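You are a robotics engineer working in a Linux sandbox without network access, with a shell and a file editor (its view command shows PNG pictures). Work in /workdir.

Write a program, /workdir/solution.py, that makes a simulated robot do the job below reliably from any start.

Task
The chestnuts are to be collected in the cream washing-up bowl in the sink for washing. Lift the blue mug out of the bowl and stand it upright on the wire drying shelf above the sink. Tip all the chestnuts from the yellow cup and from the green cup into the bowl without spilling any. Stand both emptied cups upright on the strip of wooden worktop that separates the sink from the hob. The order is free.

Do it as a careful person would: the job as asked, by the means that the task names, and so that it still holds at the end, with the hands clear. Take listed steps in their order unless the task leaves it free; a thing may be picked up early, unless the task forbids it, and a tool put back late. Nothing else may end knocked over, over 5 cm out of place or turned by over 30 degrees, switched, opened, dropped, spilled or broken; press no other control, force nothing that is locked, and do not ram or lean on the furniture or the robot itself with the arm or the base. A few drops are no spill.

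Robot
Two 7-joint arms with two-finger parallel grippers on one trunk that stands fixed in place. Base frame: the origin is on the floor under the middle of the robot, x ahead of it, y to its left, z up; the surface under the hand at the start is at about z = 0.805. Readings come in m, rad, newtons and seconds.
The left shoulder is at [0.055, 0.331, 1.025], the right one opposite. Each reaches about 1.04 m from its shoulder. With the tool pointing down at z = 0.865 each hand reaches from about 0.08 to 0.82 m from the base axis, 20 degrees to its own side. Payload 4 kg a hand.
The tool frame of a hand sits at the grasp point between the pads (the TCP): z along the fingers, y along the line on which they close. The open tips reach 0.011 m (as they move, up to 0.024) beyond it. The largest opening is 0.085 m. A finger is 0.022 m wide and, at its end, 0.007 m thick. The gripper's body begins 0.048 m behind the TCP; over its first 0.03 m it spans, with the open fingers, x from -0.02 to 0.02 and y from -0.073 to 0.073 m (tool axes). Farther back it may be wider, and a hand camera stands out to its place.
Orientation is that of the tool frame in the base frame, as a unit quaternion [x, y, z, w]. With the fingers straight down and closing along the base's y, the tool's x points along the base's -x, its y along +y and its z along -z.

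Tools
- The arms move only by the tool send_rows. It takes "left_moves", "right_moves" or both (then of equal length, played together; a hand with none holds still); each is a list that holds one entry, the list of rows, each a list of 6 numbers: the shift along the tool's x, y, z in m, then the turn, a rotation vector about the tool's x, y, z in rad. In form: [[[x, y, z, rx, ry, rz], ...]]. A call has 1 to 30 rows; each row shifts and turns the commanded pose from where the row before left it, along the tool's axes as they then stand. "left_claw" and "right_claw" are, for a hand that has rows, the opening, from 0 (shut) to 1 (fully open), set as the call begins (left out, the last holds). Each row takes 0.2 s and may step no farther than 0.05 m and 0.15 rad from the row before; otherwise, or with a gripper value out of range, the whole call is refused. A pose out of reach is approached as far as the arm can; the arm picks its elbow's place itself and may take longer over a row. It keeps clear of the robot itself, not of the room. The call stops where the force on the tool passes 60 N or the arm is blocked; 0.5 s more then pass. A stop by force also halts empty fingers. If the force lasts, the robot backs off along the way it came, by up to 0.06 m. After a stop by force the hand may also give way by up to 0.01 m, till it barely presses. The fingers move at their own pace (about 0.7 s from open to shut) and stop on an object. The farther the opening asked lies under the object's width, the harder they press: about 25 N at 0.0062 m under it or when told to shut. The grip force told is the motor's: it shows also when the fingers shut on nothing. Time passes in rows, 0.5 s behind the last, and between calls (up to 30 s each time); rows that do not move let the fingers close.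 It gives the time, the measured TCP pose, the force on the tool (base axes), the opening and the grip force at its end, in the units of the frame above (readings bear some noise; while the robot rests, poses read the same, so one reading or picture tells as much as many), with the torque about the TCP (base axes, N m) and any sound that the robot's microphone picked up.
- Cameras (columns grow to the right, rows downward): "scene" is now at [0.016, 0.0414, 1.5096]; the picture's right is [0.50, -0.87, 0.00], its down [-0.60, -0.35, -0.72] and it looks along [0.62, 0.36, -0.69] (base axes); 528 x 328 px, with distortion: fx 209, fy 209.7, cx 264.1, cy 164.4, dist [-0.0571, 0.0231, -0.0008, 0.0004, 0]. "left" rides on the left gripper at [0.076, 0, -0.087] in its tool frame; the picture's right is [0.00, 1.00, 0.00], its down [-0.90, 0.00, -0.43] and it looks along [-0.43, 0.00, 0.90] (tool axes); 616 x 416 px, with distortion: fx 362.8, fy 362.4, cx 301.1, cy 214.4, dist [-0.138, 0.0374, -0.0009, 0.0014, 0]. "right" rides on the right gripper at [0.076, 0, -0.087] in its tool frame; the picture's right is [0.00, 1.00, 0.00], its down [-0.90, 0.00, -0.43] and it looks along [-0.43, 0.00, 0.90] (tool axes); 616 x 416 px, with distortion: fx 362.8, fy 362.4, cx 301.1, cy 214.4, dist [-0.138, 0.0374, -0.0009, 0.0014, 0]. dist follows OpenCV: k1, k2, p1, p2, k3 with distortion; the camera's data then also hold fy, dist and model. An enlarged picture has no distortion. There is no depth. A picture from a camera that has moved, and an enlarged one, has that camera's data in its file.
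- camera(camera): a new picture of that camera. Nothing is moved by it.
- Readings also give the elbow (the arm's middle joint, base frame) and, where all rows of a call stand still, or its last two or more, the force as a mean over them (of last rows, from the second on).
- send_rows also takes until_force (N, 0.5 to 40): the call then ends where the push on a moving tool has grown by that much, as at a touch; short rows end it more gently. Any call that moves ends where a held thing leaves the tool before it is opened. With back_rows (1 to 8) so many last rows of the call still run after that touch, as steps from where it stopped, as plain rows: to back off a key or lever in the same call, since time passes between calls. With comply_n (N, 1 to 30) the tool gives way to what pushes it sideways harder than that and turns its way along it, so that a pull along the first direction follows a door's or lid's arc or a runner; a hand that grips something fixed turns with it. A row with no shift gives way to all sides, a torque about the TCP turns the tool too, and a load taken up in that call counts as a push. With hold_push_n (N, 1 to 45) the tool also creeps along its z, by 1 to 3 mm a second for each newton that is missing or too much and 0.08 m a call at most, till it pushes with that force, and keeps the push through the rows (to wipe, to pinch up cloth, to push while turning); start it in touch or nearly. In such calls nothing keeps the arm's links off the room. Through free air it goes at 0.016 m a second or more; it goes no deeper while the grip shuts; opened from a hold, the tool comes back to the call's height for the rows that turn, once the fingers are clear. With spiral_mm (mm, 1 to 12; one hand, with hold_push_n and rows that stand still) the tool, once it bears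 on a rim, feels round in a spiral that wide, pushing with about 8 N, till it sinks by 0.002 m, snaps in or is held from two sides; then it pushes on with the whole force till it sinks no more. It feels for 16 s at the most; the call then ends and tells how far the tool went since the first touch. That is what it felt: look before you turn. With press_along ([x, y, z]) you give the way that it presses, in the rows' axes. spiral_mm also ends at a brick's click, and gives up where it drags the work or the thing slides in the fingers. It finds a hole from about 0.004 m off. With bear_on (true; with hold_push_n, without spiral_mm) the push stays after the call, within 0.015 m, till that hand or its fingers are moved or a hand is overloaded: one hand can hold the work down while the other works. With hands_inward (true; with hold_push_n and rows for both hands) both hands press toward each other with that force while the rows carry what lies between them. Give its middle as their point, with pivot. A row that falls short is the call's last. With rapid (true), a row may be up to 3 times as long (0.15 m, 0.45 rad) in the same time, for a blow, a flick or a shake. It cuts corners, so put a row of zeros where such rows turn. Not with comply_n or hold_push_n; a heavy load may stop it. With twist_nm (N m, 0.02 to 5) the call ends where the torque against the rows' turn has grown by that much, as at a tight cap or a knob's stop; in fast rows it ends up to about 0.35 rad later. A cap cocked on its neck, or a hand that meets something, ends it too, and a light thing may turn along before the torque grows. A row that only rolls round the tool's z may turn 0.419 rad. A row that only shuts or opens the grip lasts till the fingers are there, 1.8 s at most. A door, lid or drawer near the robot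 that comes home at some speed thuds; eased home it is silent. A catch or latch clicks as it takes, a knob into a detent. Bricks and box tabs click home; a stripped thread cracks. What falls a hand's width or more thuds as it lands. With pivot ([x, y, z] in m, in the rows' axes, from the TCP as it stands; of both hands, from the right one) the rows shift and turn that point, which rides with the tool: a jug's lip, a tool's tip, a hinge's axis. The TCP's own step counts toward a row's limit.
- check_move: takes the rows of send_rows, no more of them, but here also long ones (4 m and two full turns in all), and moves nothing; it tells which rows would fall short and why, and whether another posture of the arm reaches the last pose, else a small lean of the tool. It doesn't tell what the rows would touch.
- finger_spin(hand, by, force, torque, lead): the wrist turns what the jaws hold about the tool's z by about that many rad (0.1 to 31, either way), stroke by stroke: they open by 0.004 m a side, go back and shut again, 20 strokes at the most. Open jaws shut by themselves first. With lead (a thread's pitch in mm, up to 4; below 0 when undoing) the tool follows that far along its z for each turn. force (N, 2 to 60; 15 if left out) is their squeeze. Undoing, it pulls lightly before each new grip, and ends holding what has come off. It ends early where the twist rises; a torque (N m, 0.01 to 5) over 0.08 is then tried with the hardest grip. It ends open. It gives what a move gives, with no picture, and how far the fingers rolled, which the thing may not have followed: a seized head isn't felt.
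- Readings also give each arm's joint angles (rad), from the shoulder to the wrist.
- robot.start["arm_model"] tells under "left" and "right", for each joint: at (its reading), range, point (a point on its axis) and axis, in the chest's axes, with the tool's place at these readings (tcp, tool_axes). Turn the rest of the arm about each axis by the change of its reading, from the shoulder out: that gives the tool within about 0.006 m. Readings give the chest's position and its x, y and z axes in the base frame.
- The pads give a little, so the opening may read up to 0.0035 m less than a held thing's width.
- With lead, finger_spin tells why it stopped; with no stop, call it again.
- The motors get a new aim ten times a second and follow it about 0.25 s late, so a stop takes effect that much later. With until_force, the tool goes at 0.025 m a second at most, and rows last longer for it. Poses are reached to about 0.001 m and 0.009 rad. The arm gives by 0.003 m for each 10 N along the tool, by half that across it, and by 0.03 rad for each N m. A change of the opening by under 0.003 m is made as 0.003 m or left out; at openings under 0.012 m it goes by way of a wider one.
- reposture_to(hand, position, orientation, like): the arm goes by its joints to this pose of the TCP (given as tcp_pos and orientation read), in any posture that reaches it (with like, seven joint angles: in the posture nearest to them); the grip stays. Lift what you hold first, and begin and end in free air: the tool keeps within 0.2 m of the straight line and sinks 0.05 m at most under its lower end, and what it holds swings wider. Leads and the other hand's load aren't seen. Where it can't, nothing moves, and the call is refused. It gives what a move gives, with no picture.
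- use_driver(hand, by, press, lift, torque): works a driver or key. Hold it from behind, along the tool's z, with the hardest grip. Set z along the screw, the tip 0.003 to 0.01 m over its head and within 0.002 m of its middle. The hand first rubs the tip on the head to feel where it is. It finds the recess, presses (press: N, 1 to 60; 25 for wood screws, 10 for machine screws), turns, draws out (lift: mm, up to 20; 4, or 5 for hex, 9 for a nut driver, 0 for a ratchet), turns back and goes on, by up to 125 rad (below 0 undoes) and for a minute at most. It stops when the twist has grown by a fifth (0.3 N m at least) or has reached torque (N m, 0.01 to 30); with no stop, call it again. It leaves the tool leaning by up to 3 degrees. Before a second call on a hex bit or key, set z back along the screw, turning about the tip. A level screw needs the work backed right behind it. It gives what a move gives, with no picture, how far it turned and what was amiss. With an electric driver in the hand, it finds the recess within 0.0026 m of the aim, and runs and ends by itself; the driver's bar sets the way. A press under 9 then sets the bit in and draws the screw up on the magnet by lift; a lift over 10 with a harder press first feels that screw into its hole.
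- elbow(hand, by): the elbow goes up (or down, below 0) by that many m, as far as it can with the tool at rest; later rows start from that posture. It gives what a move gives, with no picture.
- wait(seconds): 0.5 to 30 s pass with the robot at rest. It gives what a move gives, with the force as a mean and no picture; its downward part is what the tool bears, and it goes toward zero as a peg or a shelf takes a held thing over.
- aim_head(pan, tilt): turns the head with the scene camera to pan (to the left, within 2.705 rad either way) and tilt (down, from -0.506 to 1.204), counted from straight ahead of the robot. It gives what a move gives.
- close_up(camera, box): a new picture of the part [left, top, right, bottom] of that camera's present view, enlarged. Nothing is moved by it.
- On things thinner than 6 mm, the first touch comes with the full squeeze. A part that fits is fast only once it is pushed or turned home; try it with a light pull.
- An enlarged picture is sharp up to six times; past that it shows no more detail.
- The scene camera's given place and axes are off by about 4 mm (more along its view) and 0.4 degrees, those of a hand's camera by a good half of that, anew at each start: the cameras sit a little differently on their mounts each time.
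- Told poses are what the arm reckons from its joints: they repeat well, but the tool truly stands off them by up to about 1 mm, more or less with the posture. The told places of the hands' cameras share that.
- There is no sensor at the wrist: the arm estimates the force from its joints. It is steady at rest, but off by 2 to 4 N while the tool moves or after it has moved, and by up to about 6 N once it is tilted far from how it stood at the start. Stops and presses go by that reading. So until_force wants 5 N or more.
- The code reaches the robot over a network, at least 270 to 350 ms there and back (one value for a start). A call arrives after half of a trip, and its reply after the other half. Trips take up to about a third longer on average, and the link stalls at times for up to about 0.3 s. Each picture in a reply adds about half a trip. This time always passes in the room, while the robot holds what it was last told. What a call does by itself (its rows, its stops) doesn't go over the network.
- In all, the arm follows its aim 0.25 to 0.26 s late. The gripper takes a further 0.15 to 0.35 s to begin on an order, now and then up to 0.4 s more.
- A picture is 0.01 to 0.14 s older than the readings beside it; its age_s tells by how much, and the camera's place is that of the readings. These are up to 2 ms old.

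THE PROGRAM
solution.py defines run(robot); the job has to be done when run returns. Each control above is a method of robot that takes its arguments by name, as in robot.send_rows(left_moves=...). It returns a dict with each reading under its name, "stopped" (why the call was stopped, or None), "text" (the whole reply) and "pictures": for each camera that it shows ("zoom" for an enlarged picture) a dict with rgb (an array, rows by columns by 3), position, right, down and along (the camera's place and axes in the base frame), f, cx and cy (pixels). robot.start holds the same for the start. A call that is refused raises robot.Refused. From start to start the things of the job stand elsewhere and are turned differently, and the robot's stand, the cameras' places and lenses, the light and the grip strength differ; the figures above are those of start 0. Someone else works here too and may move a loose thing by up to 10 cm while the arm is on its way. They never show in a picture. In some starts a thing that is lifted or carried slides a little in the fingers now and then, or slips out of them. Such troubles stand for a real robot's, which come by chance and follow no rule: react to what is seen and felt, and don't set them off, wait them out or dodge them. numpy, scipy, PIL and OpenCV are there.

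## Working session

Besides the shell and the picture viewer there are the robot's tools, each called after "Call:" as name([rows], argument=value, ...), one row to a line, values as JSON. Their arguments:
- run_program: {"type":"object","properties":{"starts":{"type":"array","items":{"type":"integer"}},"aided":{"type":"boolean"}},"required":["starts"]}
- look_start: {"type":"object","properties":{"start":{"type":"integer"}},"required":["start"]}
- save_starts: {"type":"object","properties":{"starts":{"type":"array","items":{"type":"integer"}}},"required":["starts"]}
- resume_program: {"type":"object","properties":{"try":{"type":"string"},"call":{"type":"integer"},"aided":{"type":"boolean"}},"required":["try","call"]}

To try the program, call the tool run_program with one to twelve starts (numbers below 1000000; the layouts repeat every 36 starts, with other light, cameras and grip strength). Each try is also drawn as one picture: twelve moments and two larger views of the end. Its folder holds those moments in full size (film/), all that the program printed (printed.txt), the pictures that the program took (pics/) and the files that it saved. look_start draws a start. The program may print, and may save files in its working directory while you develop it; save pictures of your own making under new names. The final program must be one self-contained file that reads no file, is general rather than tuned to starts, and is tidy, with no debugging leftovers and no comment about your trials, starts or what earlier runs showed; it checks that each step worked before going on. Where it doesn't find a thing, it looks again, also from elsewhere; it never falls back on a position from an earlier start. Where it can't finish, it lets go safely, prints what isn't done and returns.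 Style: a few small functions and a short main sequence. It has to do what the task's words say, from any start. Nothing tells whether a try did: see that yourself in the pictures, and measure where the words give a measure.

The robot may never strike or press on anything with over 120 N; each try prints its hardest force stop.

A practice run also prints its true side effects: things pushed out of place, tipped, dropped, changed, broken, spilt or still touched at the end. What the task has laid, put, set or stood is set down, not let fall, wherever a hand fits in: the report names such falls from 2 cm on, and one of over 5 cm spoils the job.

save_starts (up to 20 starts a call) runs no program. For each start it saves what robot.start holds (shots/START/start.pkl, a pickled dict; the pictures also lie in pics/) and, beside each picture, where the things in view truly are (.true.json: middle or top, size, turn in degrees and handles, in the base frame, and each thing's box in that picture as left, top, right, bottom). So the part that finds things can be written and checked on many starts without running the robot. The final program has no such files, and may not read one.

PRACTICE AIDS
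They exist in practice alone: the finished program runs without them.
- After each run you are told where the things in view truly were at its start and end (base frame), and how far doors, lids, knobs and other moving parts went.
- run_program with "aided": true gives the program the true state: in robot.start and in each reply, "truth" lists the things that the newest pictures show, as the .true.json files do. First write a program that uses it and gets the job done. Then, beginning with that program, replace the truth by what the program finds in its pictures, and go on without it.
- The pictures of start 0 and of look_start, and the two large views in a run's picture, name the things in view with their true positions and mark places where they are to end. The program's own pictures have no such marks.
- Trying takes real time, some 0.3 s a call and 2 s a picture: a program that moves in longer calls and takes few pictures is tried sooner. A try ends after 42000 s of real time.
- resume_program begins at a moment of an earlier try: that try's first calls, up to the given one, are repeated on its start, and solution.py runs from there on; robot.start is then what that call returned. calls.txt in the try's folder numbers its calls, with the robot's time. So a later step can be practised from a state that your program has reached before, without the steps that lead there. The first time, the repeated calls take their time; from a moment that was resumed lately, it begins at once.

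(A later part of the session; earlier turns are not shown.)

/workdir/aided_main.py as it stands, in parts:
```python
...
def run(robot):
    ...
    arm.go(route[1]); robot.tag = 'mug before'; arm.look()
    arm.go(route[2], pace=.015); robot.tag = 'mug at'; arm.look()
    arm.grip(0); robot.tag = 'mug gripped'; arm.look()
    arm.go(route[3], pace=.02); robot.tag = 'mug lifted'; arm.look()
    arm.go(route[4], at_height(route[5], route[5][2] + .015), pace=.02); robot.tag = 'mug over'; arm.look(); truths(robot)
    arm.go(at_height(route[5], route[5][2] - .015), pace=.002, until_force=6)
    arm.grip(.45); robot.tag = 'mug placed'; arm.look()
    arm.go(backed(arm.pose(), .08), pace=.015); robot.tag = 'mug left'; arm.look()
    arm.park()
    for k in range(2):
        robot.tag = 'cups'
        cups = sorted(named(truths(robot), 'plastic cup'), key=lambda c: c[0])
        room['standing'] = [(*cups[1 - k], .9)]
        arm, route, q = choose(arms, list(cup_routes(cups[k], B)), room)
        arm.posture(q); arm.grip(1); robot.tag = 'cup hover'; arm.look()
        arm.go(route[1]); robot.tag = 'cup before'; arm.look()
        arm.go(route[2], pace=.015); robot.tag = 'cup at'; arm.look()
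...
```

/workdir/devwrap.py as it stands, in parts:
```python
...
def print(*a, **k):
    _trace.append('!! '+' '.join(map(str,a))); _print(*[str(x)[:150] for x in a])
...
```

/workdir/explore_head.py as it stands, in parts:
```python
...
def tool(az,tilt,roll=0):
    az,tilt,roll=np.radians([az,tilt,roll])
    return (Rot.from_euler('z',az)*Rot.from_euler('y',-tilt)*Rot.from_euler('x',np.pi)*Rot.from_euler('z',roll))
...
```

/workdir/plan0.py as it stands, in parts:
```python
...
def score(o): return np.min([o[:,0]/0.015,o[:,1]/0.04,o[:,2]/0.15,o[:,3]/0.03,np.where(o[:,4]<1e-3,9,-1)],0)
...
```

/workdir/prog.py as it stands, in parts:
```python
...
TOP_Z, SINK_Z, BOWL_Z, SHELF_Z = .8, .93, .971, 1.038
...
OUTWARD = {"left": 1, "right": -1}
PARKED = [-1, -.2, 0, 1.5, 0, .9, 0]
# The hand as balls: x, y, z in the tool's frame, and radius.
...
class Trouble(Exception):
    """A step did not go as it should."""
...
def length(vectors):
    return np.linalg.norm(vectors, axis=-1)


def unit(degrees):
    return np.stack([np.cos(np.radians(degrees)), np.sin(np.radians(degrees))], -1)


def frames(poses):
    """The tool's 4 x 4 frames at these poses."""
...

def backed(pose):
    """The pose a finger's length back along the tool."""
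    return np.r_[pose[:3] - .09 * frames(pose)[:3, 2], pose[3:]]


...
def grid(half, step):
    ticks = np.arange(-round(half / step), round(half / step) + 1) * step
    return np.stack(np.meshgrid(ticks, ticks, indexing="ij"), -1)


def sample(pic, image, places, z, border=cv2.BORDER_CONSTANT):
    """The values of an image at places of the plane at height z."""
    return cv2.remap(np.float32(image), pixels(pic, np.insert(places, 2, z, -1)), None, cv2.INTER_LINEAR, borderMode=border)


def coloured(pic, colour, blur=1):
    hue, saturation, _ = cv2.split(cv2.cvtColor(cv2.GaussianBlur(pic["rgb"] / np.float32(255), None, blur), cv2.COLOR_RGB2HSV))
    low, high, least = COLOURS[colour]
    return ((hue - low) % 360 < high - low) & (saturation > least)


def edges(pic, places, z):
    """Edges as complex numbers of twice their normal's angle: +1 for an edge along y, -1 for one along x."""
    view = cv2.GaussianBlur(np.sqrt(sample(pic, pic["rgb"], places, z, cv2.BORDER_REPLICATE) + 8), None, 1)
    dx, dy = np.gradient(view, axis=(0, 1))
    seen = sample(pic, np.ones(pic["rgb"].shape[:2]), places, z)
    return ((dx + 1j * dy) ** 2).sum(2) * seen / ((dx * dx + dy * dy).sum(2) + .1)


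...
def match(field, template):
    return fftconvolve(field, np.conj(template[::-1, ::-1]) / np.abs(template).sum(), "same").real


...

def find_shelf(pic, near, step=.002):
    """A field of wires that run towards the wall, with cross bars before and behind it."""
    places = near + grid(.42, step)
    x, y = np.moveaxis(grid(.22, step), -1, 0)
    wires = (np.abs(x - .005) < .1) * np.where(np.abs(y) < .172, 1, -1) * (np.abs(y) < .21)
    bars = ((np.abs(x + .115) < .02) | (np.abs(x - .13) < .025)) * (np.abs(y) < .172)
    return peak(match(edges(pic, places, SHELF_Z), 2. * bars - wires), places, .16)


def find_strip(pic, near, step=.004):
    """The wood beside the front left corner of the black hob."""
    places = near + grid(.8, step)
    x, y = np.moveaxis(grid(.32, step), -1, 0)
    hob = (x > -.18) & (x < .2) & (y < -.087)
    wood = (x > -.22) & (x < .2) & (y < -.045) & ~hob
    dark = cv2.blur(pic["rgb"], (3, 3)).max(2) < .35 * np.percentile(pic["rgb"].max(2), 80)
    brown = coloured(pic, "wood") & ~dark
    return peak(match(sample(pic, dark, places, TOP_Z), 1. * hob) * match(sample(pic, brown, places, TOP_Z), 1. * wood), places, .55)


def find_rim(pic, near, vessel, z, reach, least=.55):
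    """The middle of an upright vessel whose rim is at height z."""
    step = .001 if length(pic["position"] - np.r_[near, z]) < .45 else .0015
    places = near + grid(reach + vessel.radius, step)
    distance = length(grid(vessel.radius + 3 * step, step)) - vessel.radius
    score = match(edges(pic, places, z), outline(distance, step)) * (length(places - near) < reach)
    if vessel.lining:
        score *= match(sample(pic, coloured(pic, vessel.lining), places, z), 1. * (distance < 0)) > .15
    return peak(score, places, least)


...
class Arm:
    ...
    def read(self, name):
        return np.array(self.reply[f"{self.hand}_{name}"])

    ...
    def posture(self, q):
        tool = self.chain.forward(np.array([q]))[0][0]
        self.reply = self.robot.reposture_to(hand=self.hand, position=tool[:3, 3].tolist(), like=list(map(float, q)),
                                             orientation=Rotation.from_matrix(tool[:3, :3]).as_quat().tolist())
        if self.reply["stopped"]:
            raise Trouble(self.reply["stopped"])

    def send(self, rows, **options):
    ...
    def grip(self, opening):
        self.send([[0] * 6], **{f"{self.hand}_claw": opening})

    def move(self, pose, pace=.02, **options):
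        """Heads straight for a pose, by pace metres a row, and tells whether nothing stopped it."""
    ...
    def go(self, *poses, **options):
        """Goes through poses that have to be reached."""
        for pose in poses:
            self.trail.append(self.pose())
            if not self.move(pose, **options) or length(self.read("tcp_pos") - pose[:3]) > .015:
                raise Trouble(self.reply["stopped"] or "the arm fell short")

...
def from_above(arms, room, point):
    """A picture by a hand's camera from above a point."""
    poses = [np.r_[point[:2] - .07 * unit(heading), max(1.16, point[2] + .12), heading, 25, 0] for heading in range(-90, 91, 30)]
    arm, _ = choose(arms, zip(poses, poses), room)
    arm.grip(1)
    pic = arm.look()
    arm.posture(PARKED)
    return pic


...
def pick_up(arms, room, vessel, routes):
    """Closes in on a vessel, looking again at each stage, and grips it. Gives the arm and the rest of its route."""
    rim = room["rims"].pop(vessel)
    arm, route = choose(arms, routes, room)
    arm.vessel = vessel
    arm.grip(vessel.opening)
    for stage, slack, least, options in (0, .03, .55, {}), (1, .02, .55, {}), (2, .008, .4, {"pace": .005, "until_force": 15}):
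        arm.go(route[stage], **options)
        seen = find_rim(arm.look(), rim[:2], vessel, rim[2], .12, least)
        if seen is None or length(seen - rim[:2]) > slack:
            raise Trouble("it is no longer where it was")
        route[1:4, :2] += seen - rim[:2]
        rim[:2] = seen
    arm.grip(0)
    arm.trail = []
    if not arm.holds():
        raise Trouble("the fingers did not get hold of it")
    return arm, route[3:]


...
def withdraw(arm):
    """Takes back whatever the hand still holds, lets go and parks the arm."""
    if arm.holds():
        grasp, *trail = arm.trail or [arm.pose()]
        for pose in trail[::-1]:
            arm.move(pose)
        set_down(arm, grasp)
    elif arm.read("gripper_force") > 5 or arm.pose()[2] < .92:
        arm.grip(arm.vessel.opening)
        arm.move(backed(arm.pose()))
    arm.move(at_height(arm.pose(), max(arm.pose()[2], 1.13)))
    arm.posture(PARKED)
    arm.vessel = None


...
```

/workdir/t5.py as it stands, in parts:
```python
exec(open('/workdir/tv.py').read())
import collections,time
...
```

Call:
run_program(starts=[39,49,56,62], aided=true)

```text
start 39: the program ran to its end; ended at 281 s after 128 calls; force stops 0; side effects: none; picture: runs/007_start39/film.png
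truly, at the start (base frame, m): enamel mug middle [0.47, 0.275, 0.879], turned -90.0 degrees; drying shelf top [0.7, 0.255, 1.038], turned -90.0 degrees; plastic cup middle [0.49, -0.01, 0.85], turned -21.0 degrees; washing up bowl middle [0.47, 0.29, 0.903], turned -90.0 degrees; worktop next to the sink top [0.45, -0.02, 0.8], turned -90.0 degrees; plastic cup middle [0.636, 0.028, 0.85], turned -36.0 degrees; dish cloth middle [0.323, 0.276, 0.931], its own corners [[0.318, 0.374, 0.883], [0.315, 0.185, 0.874], [0.332, 0.179, 0.909], [0.327, 0.365, 0.9]], 15% lying open; sink rail drying shelf middle [0.685, 0.255, 1.036], turned to -0.0 degrees (shut 0.0, open 88.0); pan rail first hook middle [0.809, -0.118, 1.279], slid to 0.0 (shut -0.04, open 0.04)
truly, at the end (base frame, m): enamel mug middle [0.672, 0.327, 1.078], turned -10.0 degrees; drying shelf top [0.7, 0.255, 1.038], turned -90.0 degrees; plastic cup middle [0.433, -0.019, 0.85], turned -6.0 degrees; washing up bowl middle [0.47, 0.29, 0.903], turned -90.0 degrees; plastic cup middle [0.583, -0.019, 0.85], turned -21.0 degrees; lid middle [0.378, -0.999, 1.024], turned -105.0 degrees; whisk middle [0.534, -0.83, 0.937], turned -90.0 degrees
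truly, parts that move: sink rail drying shelf turns from 0 (shut) to 88 (open) degrees: -0 at the start, -0 to -0 on the way, -0 at the end; pan rail first hook slides from -40 (shut) to 40 (open) mm: 0 at the start, 0 to 0 on the way, 0 at the end; brass tap cold handle turns from 0 (shut) to 120 (open) degrees: 0 at the start, 0 to 0 on the way, 0 at the end; brass tap spout turns from -15 (shut) to 45 (open) degrees: 3 at the start, 3 to 3 on the way, 3 at the end; brass tap hot handle turns from 0 (shut) to 120 (open) degrees: 0 at the start, 0 to 0 on the way, 0 at the end; sink rail drying rack slides from -30 (shut) to 0 (open) mm: 0 at the start, 0 to 0 on the way, -0 at the end; sink rail caddy slides from -90 (shut) to 40 (open) mm: -0 at the start, -0 to -0 on the way, -0 at the end; sink rail grater hook slides from -10 (shut) to 10 (open) mm: 0 at the start, 0 to 0 on the way, 0 at the end

start 49: the program ran to its end; ended at 271 s after 128 calls; force stops 0; side effects: none; picture: runs/007_start49/film.png
truly, at the start (base frame, m): enamel mug middle [0.57, 0.475, 0.879], turned -90.0 degrees; drying shelf top [0.8, 0.455, 1.038], turned -90.0 degrees; plastic cup middle [0.473, 0.223, 0.85], turned 149.0 degrees; washing up bowl middle [0.57, 0.49, 0.903], turned -90.0 degrees; worktop next to the sink top [0.55, 0.18, 0.8], turned -90.0 degrees; plastic cup middle [0.732, 0.177, 0.85], turned -103.0 degrees; dish cloth middle [0.423, 0.476, 0.931], its own corners [[0.418, 0.574, 0.883], [0.415, 0.385, 0.874], [0.432, 0.379, 0.909], [0.427, 0.565, 0.9]], 15% lying open
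truly, at the end (base frame, m): enamel mug middle [0.786, 0.422, 1.078], turned -18.0 degrees; plastic cup middle [0.421, 0.188, 0.85], turned 148.0 degrees; washing up bowl middle [0.57, 0.49, 0.903], turned -90.0 degrees; worktop next to the sink top [0.55, 0.18, 0.8], turned -90.0 degrees; plastic cup middle [0.69, 0.186, 0.85], turned -103.0 degrees; nook window middle [0.2, -0.875, 1.559], turned to 0.0 degrees (shut 0.0, open 70.0); brass tap spout middle [0.434, 0.98, 1.133], turned to 3.0 degrees (shut -15.0, open 45.0); lid middle [0.478, -0.799, 1.024], turned -105.0 degrees; roller shutter curtain middle [0.2, -1.075, 1.57], slid to -0.0 (shut 0.0, open 1.05)
truly, parts that move: brass tap spout turns from -15 (shut) to 45 (open) degrees: 3 at the start, 3 to 3 on the way, 3 at the end; sink rail drying shelf turns from 0 (shut) to 88 (open) degrees: -0 at the start, -0 to -0 on the way, -0 at the end; sink rail drying rack slides from -30 (shut) to 0 (open) mm: 0 at the start, 0 to 0 on the way, -0 at the end; sink rail caddy slides from -90 (shut) to 40 (open) mm: -0 at the start, -0 to -0 on the way, -0 at the end; sink rail grater hook slides from -10 (shut) to 10 (open) mm: 0 at the start, 0 to 0 on the way, 0 at the end; pan rail first hook slides from -40 (shut) to 40 (open) mm: 0 at the start, 0 to 0 on the way, 0 at the end; pan rail second hook slides from -40 (shut) to 40 (open) mm: -0 at the start, -0 to -0 on the way, -0 at the end; nook window turns from 0 (shut) to 70 (open) degrees: 0 at the start, 0 to 0 on the way, 0 at the end

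start 56: the program ran to its end; ended at 284 s after 128 calls; force stops 0; side effects: none; picture: runs/007_start56/film.png
truly, at the start (base frame, m): enamel mug middle [0.52, 0.525, 0.879], turned -90.0 degrees; drying shelf top [0.75, 0.505, 1.038], turned -90.0 degrees; plastic cup middle [0.455, 0.275, 0.85], turned 110.0 degrees; washing up bowl middle [0.52, 0.54, 0.903], turned -90.0 degrees; worktop next to the sink top [0.5, 0.23, 0.8], turned -90.0 degrees; plastic cup middle [0.68, 0.265, 0.85], turned 7.0 degrees; dish cloth middle [0.373, 0.526, 0.931], its own corners [[0.368, 0.624, 0.883], [0.365, 0.435, 0.874], [0.382, 0.429, 0.909], [0.377, 0.615, 0.9]], 15% lying open
truly, at the end (base frame, m): enamel mug middle [0.736, 0.471, 1.078], turned -14.0 degrees; plastic cup middle [0.52, 0.236, 0.85], turned 94.0 degrees; washing up bowl middle [0.52, 0.54, 0.903], turned -90.0 degrees; worktop next to the sink top [0.5, 0.23, 0.8], turned -90.0 degrees; plastic cup middle [0.37, 0.234, 0.85], turned 37.0 degrees; nook window handle middle [0.537, -0.758, 1.439], turned to 0.0 degrees (shut 0.0, open 90.0); nook window middle [0.15, -0.825, 1.559], turned to 0.0 degrees (shut 0.0, open 70.0); lid middle [0.428, -0.749, 1.024], turned -105.0 degrees; brass tap spout middle [0.384, 1.03, 1.133], turned to 3.0 degrees (shut -15.0, open 45.0); roller shutter curtain middle [0.15, -1.025, 1.57], slid to -0.0 (shut 0.0, open 1.05); shutter crank middle [0.667, -0.761, 1.554], turned to -0.0 degrees (shut 0.0, open 2880.0)
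truly, parts that move: brass tap spout turns from -15 (shut) to 45 (open) degrees: 3 at the start, 3 to 3 on the way, 3 at the end; sink rail drying shelf turns from 0 (shut) to 88 (open) degrees: -0 at the start, -0 to -0 on the way, -0 at the end; sink rail drying rack slides from -30 (shut) to 0 (open) mm: 0 at the start, 0 to 0 on the way, -0 at the end; sink rail grater hook slides from -10 (shut) to 10 (open) mm: 0 at the start, 0 to 0 on the way, 0 at the end; sink rail caddy slides from -90 (shut) to 40 (open) mm: -0 at the start, -0 to -0 on the way, -0 at the end; pan rail first hook slides from -40 (shut) to 40 (open) mm: 0 at the start, 0 to 0 on the way, 0 at the end; pan rail second hook slides from -40 (shut) to 40 (open) mm: -0 at the start, -0 to -0 on the way, -0 at the end; nook window handle turns from 0 (shut) to 90 (open) degrees: 0 at the start, 0 to 0 on the way, 0 at the end

start 62: the program ran to its end; ended at 547 s after 261 calls; force stops 0; side effects: plastic beaker tipped; picture: runs/007_start62/film.png
truly, at the start (base frame, m): enamel mug middle [0.67, 0.125, 0.879], turned -90.0 degrees; drying shelf top [0.9, 0.105, 1.038], turned -90.0 degrees; plastic cup middle [0.468, -0.226, 0.85], turned -6.0 degrees; washing up bowl middle [0.67, 0.14, 0.903], turned -90.0 degrees; worktop next to the sink top [0.65, -0.17, 0.8], turned -90.0 degrees; plastic cup middle [0.846, -0.212, 0.85], turned 94.0 degrees; dish cloth middle [0.522, 0.126, 0.931], its own corners [[0.518, 0.225, 0.883], [0.515, 0.035, 0.874], [0.532, 0.029, 0.909], [0.527, 0.215, 0.9]], 15% lying open
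truly, at the end (base frame, m): enamel mug middle [0.67, 0.125, 0.879], turned -90.0 degrees; drying shelf top [0.9, 0.107, 1.038], turned -90.0 degrees; plastic cup middle [0.511, -0.124, 0.85], turned -11.0 degrees; washing up bowl middle [0.67, 0.14, 0.903], turned -90.0 degrees; worktop next to the sink top [0.65, -0.17, 0.8], turned -90.0 degrees; plastic cup middle [0.694, -0.141, 0.854], turned 142.0 degrees
truly, parts that move: brass tap spout turns from -15 (shut) to 45 (open) degrees: 3 at the start, 3 to 3 on the way, 3 at the end; brass tap cold handle turns from 0 (shut) to 120 (open) degrees: 0 at the start, 0 to 0 on the way, 0 at the end; brass tap hot handle turns from 0 (shut) to 120 (open) degrees: 0 at the start, 0 to 0 on the way, 0 at the end; kettle lid turns from 0 (shut) to 82 (open) degrees: -0 at the start, -0 to -0 on the way, -0 at the end; sink rail drying shelf turns from 0 (shut) to 88 (open) degrees: -0 at the start, -0 to -0 on the way, -0 at the end; sink rail drying rack slides from -30 (shut) to 0 (open) mm: 0 at the start, -2.4 to 0 on the way, -2.4 at the end; sink rail caddy slides from -90 (shut) to 40 (open) mm: -0 at the start, -0 to -0 on the way, -0 at the end; air fryer heat dial turns from 0 (shut) to 270 (open) degrees: 0 at the start, 0 to 0 on the way, 0 at the end
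blue mug: there is no clear way
blue mug: there is no clear way
blue mug: there is no clear way
blue mug: there is no clear way
blue mug: there is no clear way
Not done: blue mug
yellow cup: it found no way there; nothing moved
green cup: the green cup is not to be seen
green cup: the green cup is not to be seen
green cup: the green cup is not to be seen
green cup: the green cup is not to be seen
green cup: the green cup is not to be seen
Not done: green cup
```

```bash
cd /workdir && sed 's/ q\[[^]]*\]//' runs/007_start62/trace.txt | grep -v "pic " | cut -c1-200 | awk 'NR<=16 || NR>=56' | head -110
```

```text
  #1 8.0 posture l [0.315 0.724 1.339] w0.0851 g0.0 F[-4.4, 0.1, -0.9]  
  #2 16.6 posture r [ 0.315 -0.724  1.339] w0.0851 g0.0 F[1.2, 1.8, 0.9]  
      find_bowl peak [0.667 0.145] 0.61 0.5
      find_shelf peak [1.137 0.145] 0.3 0.16
      find_strip peak [ 0.647 -0.125] 0.71 0.55
      <genexpr> left 12 score 2.83 min 3.39 [0.606, 0.18, 1.16, -30.0, 25.0, 0.0] [0.606, 0.18, 1.16, -30.0, 25.0, 0.0]
      <genexpr> right 6 score 1.2 min 1.75 [0.606, 0.11, 1.16, 30.0, 25.0, 0.0] [0.606, 0.11, 1.16, 30.0, 25.0, 0.0]
  #10 27.7 posture l [0.607 0.179 1.16 ] w0.0851 g0.0 F[-1.2, -0.1, 0.6]  
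  #11 28.7 grip l [0.607 0.18  1.16 ] w0.0851 g0.0 F[-1.1, 0.0, 0.6]  
  #13 33.1 posture l [0.314 0.724 1.339] w0.0851 g0.0 F[-4.5, 0.8, 0.1]  
      find_rim peak [0.672 0.136] 0.91 0.55
!! blue mug: there is no clear way
      <genexpr> left 12 score 2.83 min 3.39 [0.606, 0.18, 1.16, -30.0, 25.0, 0.0] [0.606, 0.18, 1.16, -30.0, 25.0, 0.0]
      <genexpr> right 6 score 1.2 min 1.75 [0.606, 0.11, 1.16, 30.0, 25.0, 0.0] [0.606, 0.11, 1.16, 30.0, 25.0, 0.0]
  #14 37.2 posture l [0.607 0.18  1.159] w0.0851 g0.1 F[-1.5, 0.4, 1.5]  
  #15 38.3 grip l [0.606 0.18  1.16 ] w0.0851 g0.0 F[-1.4, 0.1, 1.3]  
  #47 105.3 carry r [ 0.474 -0.124  1.081] w0.0704 g39.1 F[-0.6, -2.7, -2.3]  
      find_bowl peak [0.67  0.145] 0.64 0.5
      <genexpr> right 20 score 1.68 min 1.9 [0.655, 0.165, 1.06, 90.0, 77.883, 155.0] [0.655, 0.165, 1.06, 90.0, 77.883, 155.0]
  #51 112.8 carry r [0.655 0.165 1.078] w0.0704 g39.1 F[-2.1, 0.0, -2.0]  
  #53 120.2 carry r [0.656 0.164 1.067] w0.0695 g36.3 F[-1.0, -0.3, -0.1]  
  #54 124.9 carry r [0.655 0.165 1.061] w0.0693 g33.0 F[-2.2, -0.4, -0.1]  
  #57 134.2 carry r [0.655 0.165 1.073] w0.0693 g33.5 F[0.1, -0.6, 1.2]  
  #58 138.9 carry r [0.655 0.165 1.08 ] w0.0693 g33.6 F[-2.2, 0.0, 0.8]  
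      pour brown 0.0
      <genexpr> right 80 score 2.57 min 2.9 [0.512, -0.125, 0.975, 90.0, 56.646, 0.0] [0.512, -0.2, 1.13, 90.0, 56.646, 0.0]
  #61 145.0 carry r [ 0.512 -0.126  1.079] w0.0684 g38.5 F[0.3, 1.3, 0.0]  
  #63 147.6 carry r [ 0.512 -0.125  0.975] w0.0684 g38.8 F[-0.4, -1.4, 1.1]  
  #65 149.9 set_down r [ 0.512 -0.124  0.907] w0.0684 g38.4 F[1.0, -0.5, 1.9]  
  #66 155.0 set_down r [ 0.513 -0.125  0.868] w0.0684 g38.5 F[-1.0, -0.9, 1.7] stopped in row 21 (right hand): the force on the tool changed by as much as was asked; the commanded pose now lies on the
  #67 156.5 set_down r [ 0.513 -0.125  0.868] w0.0684 g38.7 F[0.5, -0.9, -0.1] stopped in row 3 (right hand): the force on the tool changed by as much as was asked; the commanded pose now lies on the 
  #68 158.0 grip r [ 0.513 -0.125  0.868] w0.0851 g0.0 F[0.3, -0.9, -0.5]  
  #69 160.0 set_down r [ 0.513 -0.201  0.917] w0.0851 g0.2 F[-0.5, 0.5, -0.9]  
  #70 161.1 grip r [ 0.513 -0.201  0.917] w0.0851 g0.1 F[-0.5, 0.5, -1.0]  
  #71 163.0 withdraw r [ 0.512 -0.276  0.966] w0.0851 g0.1 F[-0.4, 1.1, -1.4]  
  #72 165.8 withdraw r [ 0.513 -0.277  1.131] w0.0851 g0.1 F[0.3, 1.4, -2.3]  
!! yellow cup: it found no way there; nothing moved
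  #73 167.3 withdraw r [ 0.513 -0.277  1.131] w0.0851 g0.0 F[0.3, 1.4, -2.3]  
  #74 172.6 posture r [ 0.315 -0.724  1.339] w0.0851 g0.0 F[-0.6, -0.6, -0.3]  
      find_rim peak [ 0.516 -0.117] 0.84 0.55
      find_rim peak [ 0.848 -0.203] 0.64 0.55
      <genexpr> left 1896 score 0.33 min 0.91 [0.516, -0.118, 0.872, 30.0, 45.0, 0.0] [0.668, 0.16, 1.06, 50.0, 90.0, 155.0]
      <genexpr> right 1500 score 1.67 min 1.88 [0.516, -0.118, 0.872, 90.0, 57.0, 0.0] [0.655, 0.165, 1.06, 90.0, 78.0, 155.0]
  #81 186.1 posture r [ 0.517 -0.193  1.13 ] w0.0851 g0.0 F[-0.3, -1.3, 0.8]  
  #82 187.2 grip r [ 0.517 -0.193  1.13 ] w0.0851 g0.0 F[-0.4, -1.3, 0.8]  
  #83 188.3 pick_up r [ 0.517 -0.193  1.13 ] w0.0851 g0.0 F[-0.1, 1.3, 1.2]  
      find_rim peak [ 0.513 -0.126] 0.85 0.55
  #85 192.0 pick_up r [ 0.514 -0.2    0.921] w0.0851 g0.1 F[-0.8, -0.4, -0.1]  
      find_rim peak [ 0.512 -0.123] 0.82 0.55
  #87 197.3 pick_up r [ 0.512 -0.124  0.871] w0.0851 g0.1 F[0.4, -2.0, 1.8]  
      find_rim peak [ 0.512 -0.121] 0.57 0.4
  #89 200.2 grip r [ 0.512 -0.124  0.872] w0.0695 g38.5 F[0.0, -0.6, 1.4]  
  #90 202.3 carry r [ 0.513 -0.13   0.975] w0.0695 g38.8 F[-1.2, 1.1, -2.1]  
  #92 204.9 carry r [ 0.517 -0.125  1.08 ] w0.0695 g38.8 F[-1.4, -0.6, -0.5]  
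      find_bowl peak [0.67  0.145] 0.64 0.5
      <genexpr> right 24 score 1.69 min 1.91 [0.655, 0.165, 1.06, 90.0, 77.811, 155.0] [0.655, 0.165, 1.06, 90.0, 77.811, 155.0]
  #96 212.0 carry r [0.655 0.164 1.081] w0.0695 g39.0 F[-0.5, 0.7, -2.1]  
  #98 219.4 carry r [0.656 0.165 1.069] w0.0695 g38.7 F[-1.1, 1.6, -2.0]  
  #99 224.1 carry r [0.655 0.164 1.06 ] w0.0695 g39.0 F[-3.4, 2.0, -1.1]  
  #102 233.4 carry r [0.655 0.166 1.073] w0.0695 g39.4 F[-2.4, 0.6, 1.0]  
  #103 238.1 carry r [0.655 0.166 1.08 ] w0.0695 g38.8 F[0.2, 1.3, 0.5]  
      pour brown 0.0
      <genexpr> right 80 score 2.6 min 2.91 [0.512, -0.125, 0.975, 90.0, 56.646, 0.0] [0.512, -0.2, 1.13, 90.0, 56.646, 0.0]
  #106 243.5 carry r [ 0.512 -0.126  1.079] w0.0695 g38.4 F[-0.5, 2.5, 0.6]  
  #108 246.1 carry r [ 0.512 -0.125  0.974] w0.0695 g39.3 F[-0.2, 1.4, 3.0]  
  #110 248.4 set_down r [ 0.512 -0.125  0.907] w0.0695 g39.5 F[-0.6, -0.9, 0.9]  
  #111 253.1 set_down r [ 0.512 -0.125  0.872] w0.0695 g39.1 F[-1.1, 0.3, 2.2] stopped in row 19 (right hand): the force on the tool changed by as much as was asked; the commanded pose now lies on the
  #112 254.6 set_down r [ 0.512 -0.125  0.872] w0.0695 g39.2 F[-0.4, 0.1, 1.4] stopped in row 3 (right hand): the force on the tool changed by as much as was asked; the commanded pose now lies on the 
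  #113 256.0 grip r [ 0.512 -0.125  0.872] w0.0851 g0.1 F[-0.1, 0.2, 1.0]  
  #114 258.3 set_down r [ 0.512 -0.2    0.922] w0.0851 g0.0 F[-1.3, 1.7, -2.3]  
  #115 261.4 withdraw r [ 0.512 -0.201  1.13 ] w0.0851 g0.1 F[0.0, -0.3, 0.6]  
  #116 266.3 posture r [ 0.314 -0.724  1.339] w0.0851 g0.1 F[-1.3, 1.2, 1.2]  
      find_rim peak [ 0.515 -0.117] 0.84 0.55
      find_rim peak [ 0.515 -0.117] 0.85 0.55
      find_rim peak [ 0.848 -0.201] 0.58 0.55
      <genexpr> left 396 score 0.88 min 1.71 [0.848, -0.201, 0.872, -15.0, 57.0, 0.0] [0.662, 0.126, 1.06, -70.0, 78.0, -155.0]
      <genexpr> right 960 score 1.69 min 2.13 [0.848, -0.201, 0.872, 45.0, 57.0, 0.0] [0.668, 0.16, 1.06, 50.0, 78.0, 155.0]
  #126 280.7 posture r [ 0.795 -0.255  1.13 ] w0.0851 g0.0 F[-0.3, -2.6, 1.6]  
  #127 281.8 grip r [ 0.795 -0.255  1.13 ] w0.0851 g0.1 F[-0.3, -2.5, 1.7]  
  #128 282.9 pick_up r [ 0.795 -0.255  1.13 ] w0.0851 g0.2 F[-1.3, -0.8, 0.0]  
      find_rim peak [ 0.844 -0.213] 0.9 0.55
  #130 286.6 pick_up r [ 0.79  -0.267  0.921] w0.0851 g0.1 F[-1.8, 0.2, 1.5]  
      find_rim peak [ 0.846 -0.211] 0.84 0.55
  #132 292.0 pick_up r [ 0.846 -0.211  0.872] w0.0851 g0.1 F[-2.6, -0.1, 1.4]  
      find_rim peak [ 0.845 -0.211] 0.59 0.4
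  #134 294.8 grip r [ 0.846 -0.211  0.872] w0.0695 g38.9 F[-3.6, -0.6, 1.5]  
  #135 296.9 carry r [ 0.844 -0.2    0.974] w0.0695 g38.4 F[0.5, 1.1, 0.2]  
  #137 299.9 carry r [ 0.849 -0.126  1.081] w0.0695 g39.1 F[-1.0, 0.1, -0.2]  
      find_bowl peak [0.67  0.145] 0.65 0.5
      <genexpr> right 24 score 1.8 min 2.17 [0.668, 0.16, 1.06, 50.0, 77.746, 155.0] [0.668, 0.16, 1.06, 50.0, 77.746, 155.0]
  #141 307.2 carry r [0.667 0.161 1.08 ] w0.0684 g34.2 F[0.6, -2.3, -1.6]  
  #143 314.6 carry r [0.668 0.16  1.067] w0.0684 g33.8 F[0.5, -1.6, -1.3]  
  #144 319.3 carry r [0.668 0.16  1.059] w0.0684 g33.3 F[-1.4, 1.5, 0.1]  
  #147 328.5 carry r [0.668 0.161 1.073] w0.0684 g33.1 F[-0.2, -0.2, 3.2]  
  #148 333.2 carry r [0.668 0.161 1.081] w0.068 g31.0 F[-0.8, 0.8, -0.2]  
      pour brown 0.0
      <genexpr> right 39 score 2.28 min 3.12 [0.692, -0.125, 0.975, 75.0, 57.163, 0.0] [0.672, -0.198, 1.13, 75.0, 57.163, 0.0]
  #151 338.2 carry r [ 0.691 -0.125  1.08 ] w0.068 g31.1 F[0.1, 1.1, -0.3]  
  #153 340.9 carry r [ 0.693 -0.126  0.975] w0.068 g31.0 F[-0.7, 0.6, 1.3]  
  #155 343.1 set_down r [ 0.692 -0.125  0.907] w0.068 g31.5 F[-2.0, 0.2, 0.5]  
  #156 349.0 set_down r [ 0.693 -0.124  0.861] w0.068 g31.3 F[0.6, 0.6, 0.9] stopped in row 25 (right hand): the force on the tool changed by as much as was asked; the commanded pose now lies on the r
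  #157 350.6 set_down r [ 0.693 -0.125  0.861] w0.068 g31.3 F[0.6, -0.7, 1.6] stopped in row 4 (right hand): the force on the tool changed by as much as was asked; the commanded pose now lies on the r
  #158 352.0 grip r [ 0.693 -0.125  0.861] w0.0851 g0.0 F[0.7, -0.5, 1.6]  
  #159 354.3 set_down r [ 0.673 -0.198  0.911] w0.0851 g0.0 F[-0.2, 1.7, 0.5]  
  #160 355.4 grip r [ 0.673 -0.197  0.911] w0.0851 g0.1 F[0.3, 1.5, 0.0]  
  #161 357.2 withdraw r [ 0.653 -0.271  0.96 ] w0.0851 g0.1 F[1.1, 1.1, 0.2]  
  #162 360.0 withdraw r [ 0.654 -0.27   1.129] w0.0851 g0.1 F[0.1, 1.5, 0.5]  
  #163 364.9 posture r [ 0.315 -0.724  1.339] w0.0851 g0.1 F[0.2, 0.4, -0.4]  
      find_rim peak [ 0.651 -0.123] 0.28 0.55
      <genexpr> left 9 score 1.73 min 2.29 [0.586, -0.09, 1.16, -30.0, 25.0, 0.0] [0.586, -0.09, 1.16, -30.0, 25.0, 0.0]
```

View /workdir/runs/007_start62/film.png

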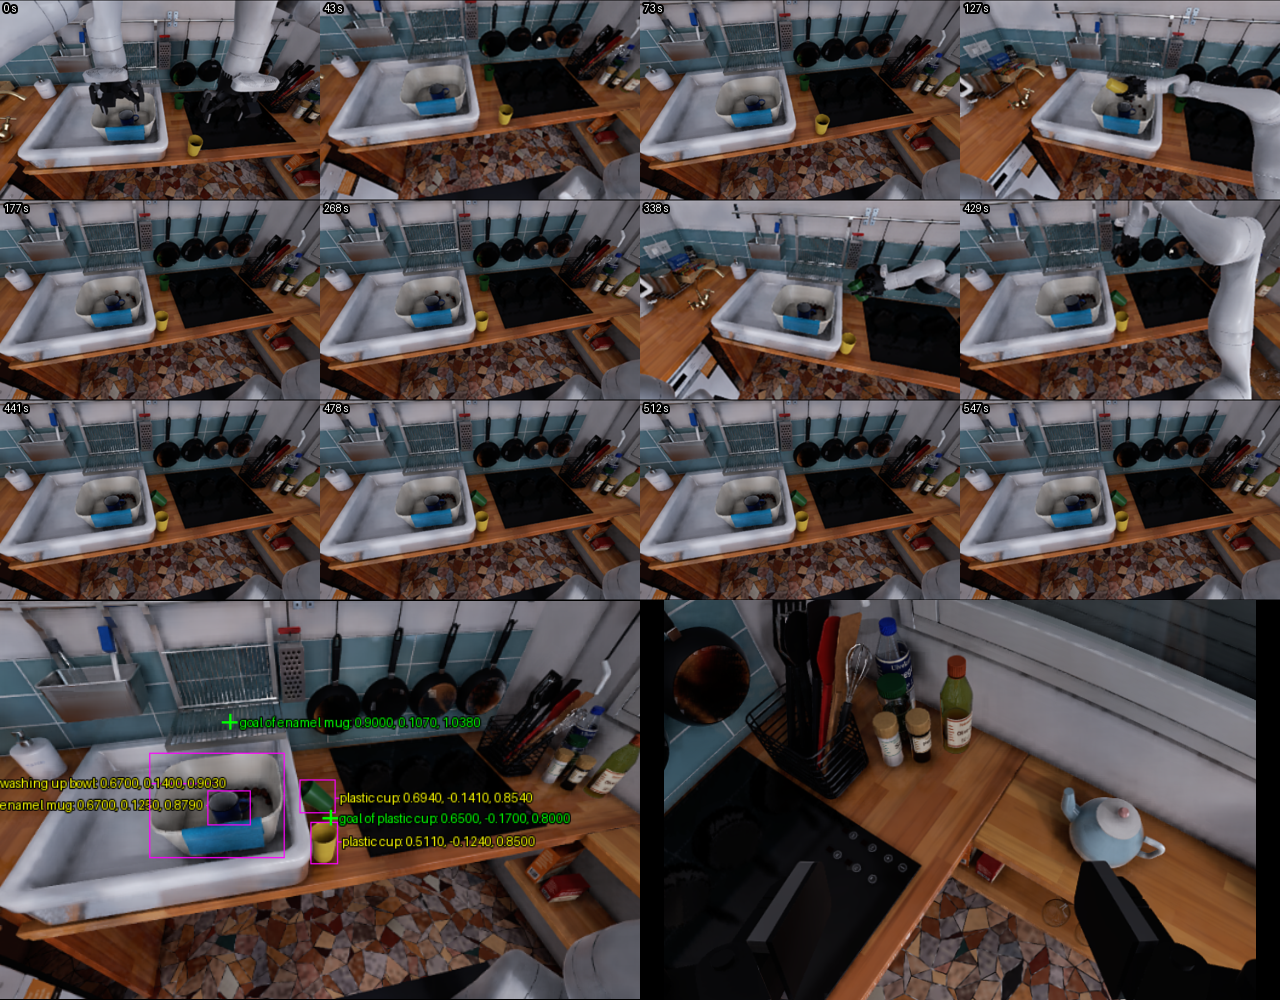

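```bash
cd /workdir && cat > tv.py <<'E'
import pickle,glob,sys,json,re,numpy as np
def debug(*a): pass
exec(open('/workdir/prog.py').read())
from plan0 import layout as _layout
layout=lambda i:_layout(i%36)
np.set_printoptions(precision=3,suppress=True,linewidth=220)
def top(pic,c,half,z,step,im=None):
    v=sample(pic,pic['rgb'] if im is None else im,c+grid(half,step),z)
    if v.ndim==2: v=np.dstack([v]*3)
    return np.ascontiguousarray(np.uint8(v[::-1,::-1].clip(0,255)))
def tile(ims,cols,out='tmp/a.png',g=.7):
    ims=[np.uint8(255*(i/255.)**g) for i in ims]
    while len(ims)%cols: ims.append(ims[0]*0)
    cv2.imwrite(out,np.vstack([np.hstack(ims[i:i+cols]) for i in range(0,len(ims),cols)])[:,:,::-1])
def logs(pat):
    for d in sorted(glob.glob('runs/'+pat)):
        try: yield d,int(d.split('start')[1]),pickle.load(open(d+'/log.pkl','rb'))
        except FileNotFoundError: pass
E
grep -h "find_shelf\|find_strip" runs/007*/trace.txt; python3 - <<'E'
exec(open('/workdir/tv.py').read())
ims=[]
for d,i,L in logs('007*'):
    B,c=layout(i)
    p=L[2]['pic']; S=B+(.23,-.035)
    ims.append(top(p,S+(.05,0),.36,SHELF_Z,.002))
    e=edges(p,S+(.05,0)+grid(.36,.002),SHELF_Z).real[::-1,::-1]
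    ims.append(np.uint8(np.dstack([e.clip(0),0*e,(-e).clip(0)])*255))
    p=L[3]['pic']; T=B+(-.02,-.31)
    ims.append(top(p,T,.36,TOP_Z,.002))
    dark = cv2.blur(p["rgb"], (3, 3)).max(2) < .35 * np.percentile(p["rgb"].max(2), 80)
    ims.append(top(p,T,.36,TOP_Z,.002,np.dstack([coloured(p,'wood'),0*dark,dark])*255))
tile(ims[4:],4)
E
```

```text
      find_shelf peak [0.687 0.268] 0.27 0.16
      find_strip peak [ 0.449 -0.02 ] 0.98 0.55
      find_shelf peak [0.804 0.485] 0.3 0.16
      find_strip peak [0.556 0.187] 0.98 0.55
      find_shelf peak [0.753 0.534] 0.31 0.16
      find_strip peak [0.505 0.236] 0.99 0.55
      find_shelf peak [1.137 0.145] 0.3 0.16
      find_strip peak [ 0.647 -0.125] 0.71 0.55
```

View /workdir/tmp/a.png

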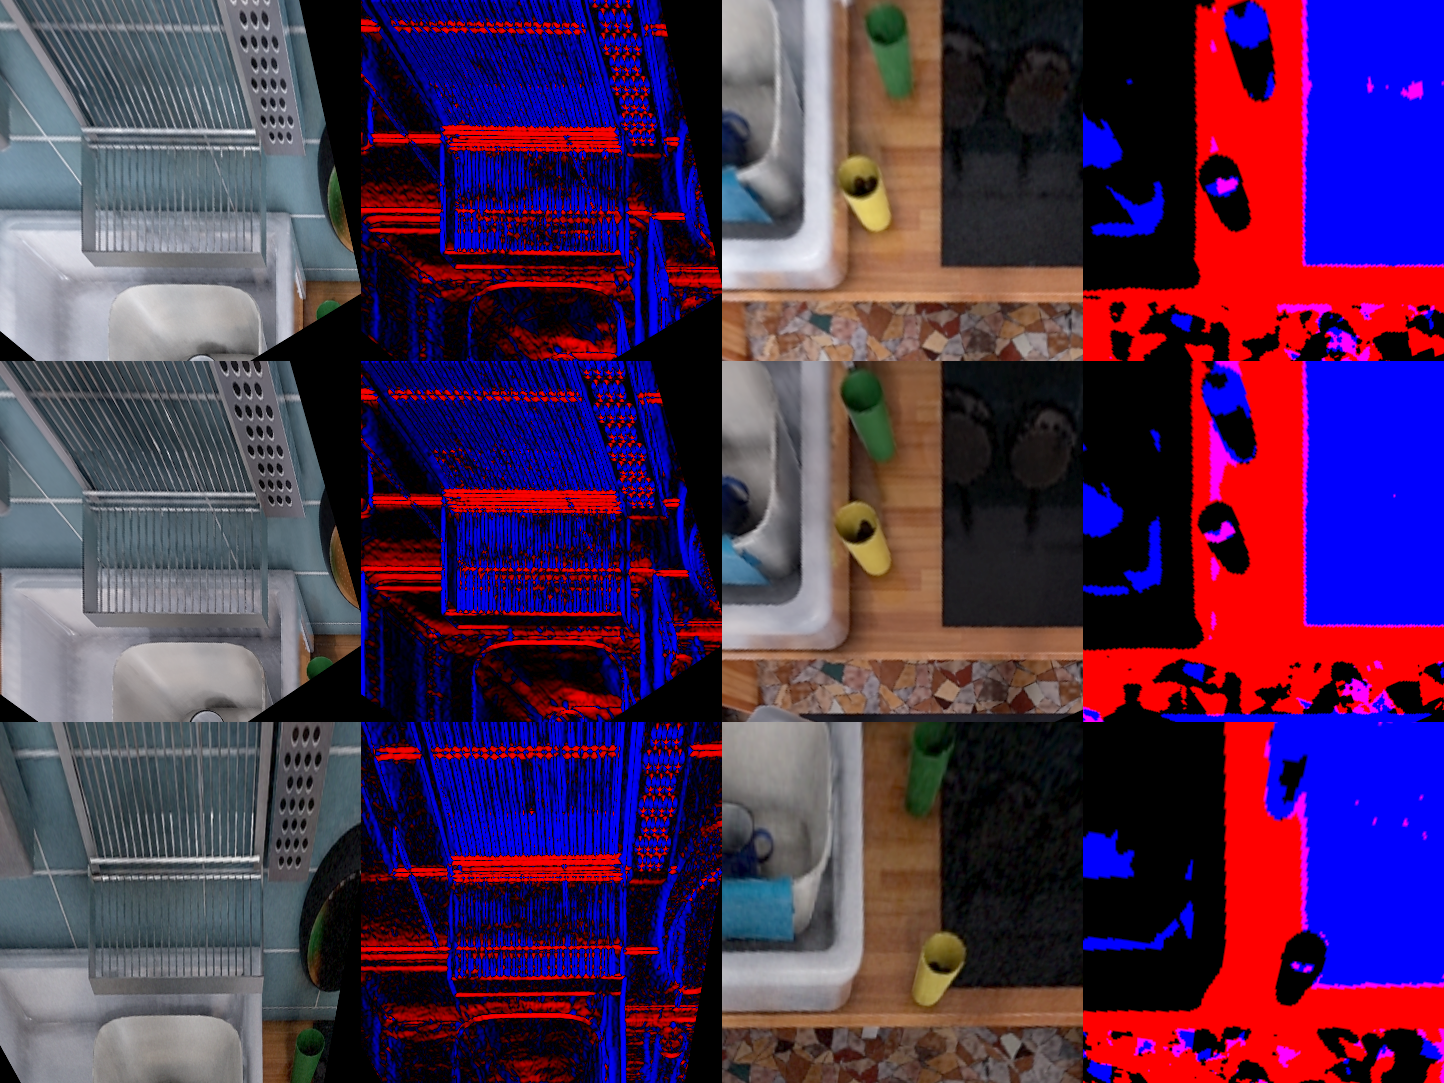

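```bash
cd /workdir && python3 - <<'E'
import re
s=open('prog.py').read()
a=s.index('def find_shelf'); b=s.index('def find_rim')
s=s[:a]+'''def find_shelf(pic, near, step=.002):
    """Wires that run from a front bar to the cross bars of the hinge, with the upright rack behind."""
    places = near + grid(.42, step)
    x, y = np.moveaxis(grid(.22, step), -1, 0)
    wires = (np.abs(x - .005) < .1) * (np.abs(y) < .172) + (x > .16) * (np.abs(y) < .12)
    hinge = (np.abs(x - .13) < .022) * np.where(np.abs(y) < .172, 1, -1) * (np.abs(y) < .21)
    front = (np.abs(x + .115) < .02) * (np.abs(y) < .172)
    return peak(match(edges(pic, places, SHELF_Z), 5. * hinge + front - wires), places, .25)


def find_strip(pic, near, step=.004):
    """The wood beside the front left corner of the black hob."""
    places = near + grid(.8, step)
    x, y = np.moveaxis(grid(.32, step), -1, 0)
    hob = (x > -.18) & (x < .2) & (y < -.087)
    wood = (x > -.22) & (x < .2) & (y < -.035) & ~hob
    dark = cv2.blur(pic["rgb"], (3, 3)).max(2) < .35 * np.percentile(pic["rgb"].max(2), 80)
    return peak(match(sample(pic, 1. * dark - coloured(pic, "wood"), places, TOP_Z), hob - 2. * wood), places, .55)


'''+s[b:]
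open('prog.py','w').write(s)
E
cat > t6.py <<'E'
exec(open('/workdir/tv.py').read())
np.set_printoptions(precision=0,suppress=True,linewidth=220)
def peak(score,places,least):
    b=places.reshape(-1,2)[score.argmax()]
    return b,score.max(),score[length(places-b)>.09].max()
def f(r,t): return f"{(r[0]-t)*1000} {r[1]:.2f}/{r[2]:.2f}"
if __name__=='__main__':
  for d,i,L in logs('00[67]*'):
    B,c=layout(i); S=B+(.23,-.035); T=B+(-.02,-.31)
    ps,pt=(L[1],L[0]) if '006' in d else (L[2],L[3])
    print(i,'shelf',f(find_shelf(ps['pic'],B+(.2,0)),S),'strip',f(find_strip(pt['pic'],B-(0,.25)),T))
  for i in range(36):
    B,cups=layout(i); p=pickle.load(open(f'shots/{i}/start.pkl','rb'))['pictures']['scene']
    print(i,f(find_strip(p,B-(0,.25)),B+(-.02,-.31)),end=' | ')
E
python3 t6.py
```

```text
0 shelf [ 2. 19.] 0.41/0.28 strip [12.  4.] 0.92/0.69
13 shelf [-10.   7.] 0.39/0.26 strip [4. 0.] 0.95/0.73
20 shelf [ 0. 17.] 0.41/0.30 strip [4. 0.] 0.92/0.73
26 shelf [4. 3.] 0.40/0.31 strip [4. 4.] 0.83/0.61
3 shelf [-12.   1.] 0.42/0.31 strip [ 4. -4.] 0.96/0.72
32 shelf [ 4. -5.] 0.45/0.31 strip [ 8. -8.] 0.88/0.70
4 shelf [-18.   1.] 0.44/0.31 strip [-4. -4.] 0.87/0.72
6 shelf [12. -3.] 0.42/0.32 strip [ 12. -12.] 0.83/0.62
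39 shelf [-16.  -3.] 0.39/0.28 strip [4. 0.] 0.97/0.73
49 shelf [ 2. 15.] 0.41/0.29 strip [8. 8.] 0.96/0.72
56 shelf [ 0. 15.] 0.41/0.28 strip [8. 4.] 0.97/0.73
62 shelf [-8.  9.] 0.39/0.27 strip [8. 8.] 0.81/0.62
0 [12.  0.] 0.93/0.68 | 1 [12.  0.] 0.76/0.66 | 2 [8. 0.] 0.96/0.72 | 3 [ 4. -4.] 0.96/0.73 | 4 [-4. -4.] 0.86/0.72 | 5 [-4. -4.] 0.93/0.65 | 6 [ 12. -12.] 0.81/0.63 | 7 [ 8. -8.] 0.90/0.60 | 8 [8. 0.] 0.95/0.71 | 9 [0. 0.] 0.92/0.73 | 10 [  4. -12.] 0.77/0.62 | 11 [-12.   4.] 0.97/0.66 | 12 [-4. -8.] 0.89/0.72 | 13 [4. 0.] 0.96/0.73 | 14 [ 0. -4.] 0.88/0.58 | 15 [0. 8.] 0.96/0.73 | 16 [ -4. -12.] 0.84/0.60 | 17 [-4.  0.] 0.97/0.70 | 18 [-4. -4.] 0.89/0.63 | 19 [8. 4.] 0.97/0.72 | 20 [0. 4.] 0.95/0.73 | 21 [-4. -4.] 0.92/0.64 | 22 [4. 0.] 0.93/0.73 | 23 [8. 4.] 0.95/0.69 | 24 [8. 0.] 0.97/0.73 | 25 [ 0. -8.] 0.87/0.69 | 26 [4. 4.] 0.82/0.59 | 27 [-4. -4.] 0.90/0.59 | 28 [12. 52.] 0.74/0.59 | 29 [-4. 60.] 0.75/0.65 | 30 [4. 0.] 0.82/0.55 | 31 [0. 0.] 0.82/0.58 | 32 [ 4. -8.] 0.87/0.69 | 33 [8. 4.] 0.94/0.65 | 34 [ 0. -4.] 0.88/0.59 | 35 [ 8. -4.] 0.89/0.73 | 
```

```bash
cd /workdir && python3 - <<'E'
s=open('prog.py').read()
def rep(a,b):
    global s
    assert s.count(a)==1,(s.count(a),a); s=s.replace(a,b)
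rep("places, .25)","places, .28)"); rep("hob - 2. * wood), places, .55)","hob - 2. * wood), places, .65)")
rep("PARKED = [-1, -.2, 0, 1.5, 0, .9, 0]",'PARKED = {"left": [-1, -.2, 0, 1.5, 0, .9, 0], "right": [-.6, -.2, 0, 1.5, 0, .9, 0]}')
s=s.replace("arm.posture(PARKED)","arm.park()")
rep('''def backed(pose):
    """The pose a finger's length back along the tool."""
    return np.r_[pose[:3] - .09 * frames(pose)[:3, 2], pose[3:]]''','''def backed(pose, by=.09):
    return np.r_[pose[:3] - by * frames(pose)[:3, 2], pose[3:]]''')
rep('''        self.reply = self.robot.reposture_to(hand=self.hand, position=tool[:3, 3].tolist(), like=list(map(float, q)),
                                             orientation=Rotation.from_matrix(tool[:3, :3]).as_quat().tolist())
        if self.reply["stopped"]:
            raise Trouble(self.reply["stopped"])
''','''        goal = {"position": tool[:3, 3].tolist(), "orientation": Rotation.from_matrix(tool[:3, :3]).as_quat().tolist()}
        for _ in range(4):
            try:
                self.reply = self.robot.reposture_to(hand=self.hand, like=list(map(float, q)), **goal)
                if self.reply["stopped"]:
                    raise Trouble(self.reply["stopped"])
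                return
            except self.robot.Refused as refusal:
                debug("refused", refusal)
                self.move(self.pose() + (0, 0, .02, 0, 0, 0))
        raise Trouble("the arm finds no way to change its posture")

    def park(self):
        self.posture(PARKED[self.hand])
''')
rep('''    elif arm.read("gripper_force") > 5 or arm.pose()[2] < .92:
        arm.grip(arm.vessel.opening)
        arm.move(backed(arm.pose()))
    arm.move(''','''    else:
        pose, above_rim = arm.pose(), arm.vessel.floor + arm.vessel.height + .02
        arm.grip(arm.vessel.opening)
        arm.move(backed(pose, max(above_rim - pose[2], 0) / unit(pose[4])[0]))
    arm.move(''')
rep('''        arm.go(route[stage], **options)
''','''        if stage:
            arm.go(route[stage], **options)
''')
open('prog.py','w').write(s)
E
cat prog.py devwrap.py > solution.py; python3 -c "import solution"
```

```text
(no output)
```

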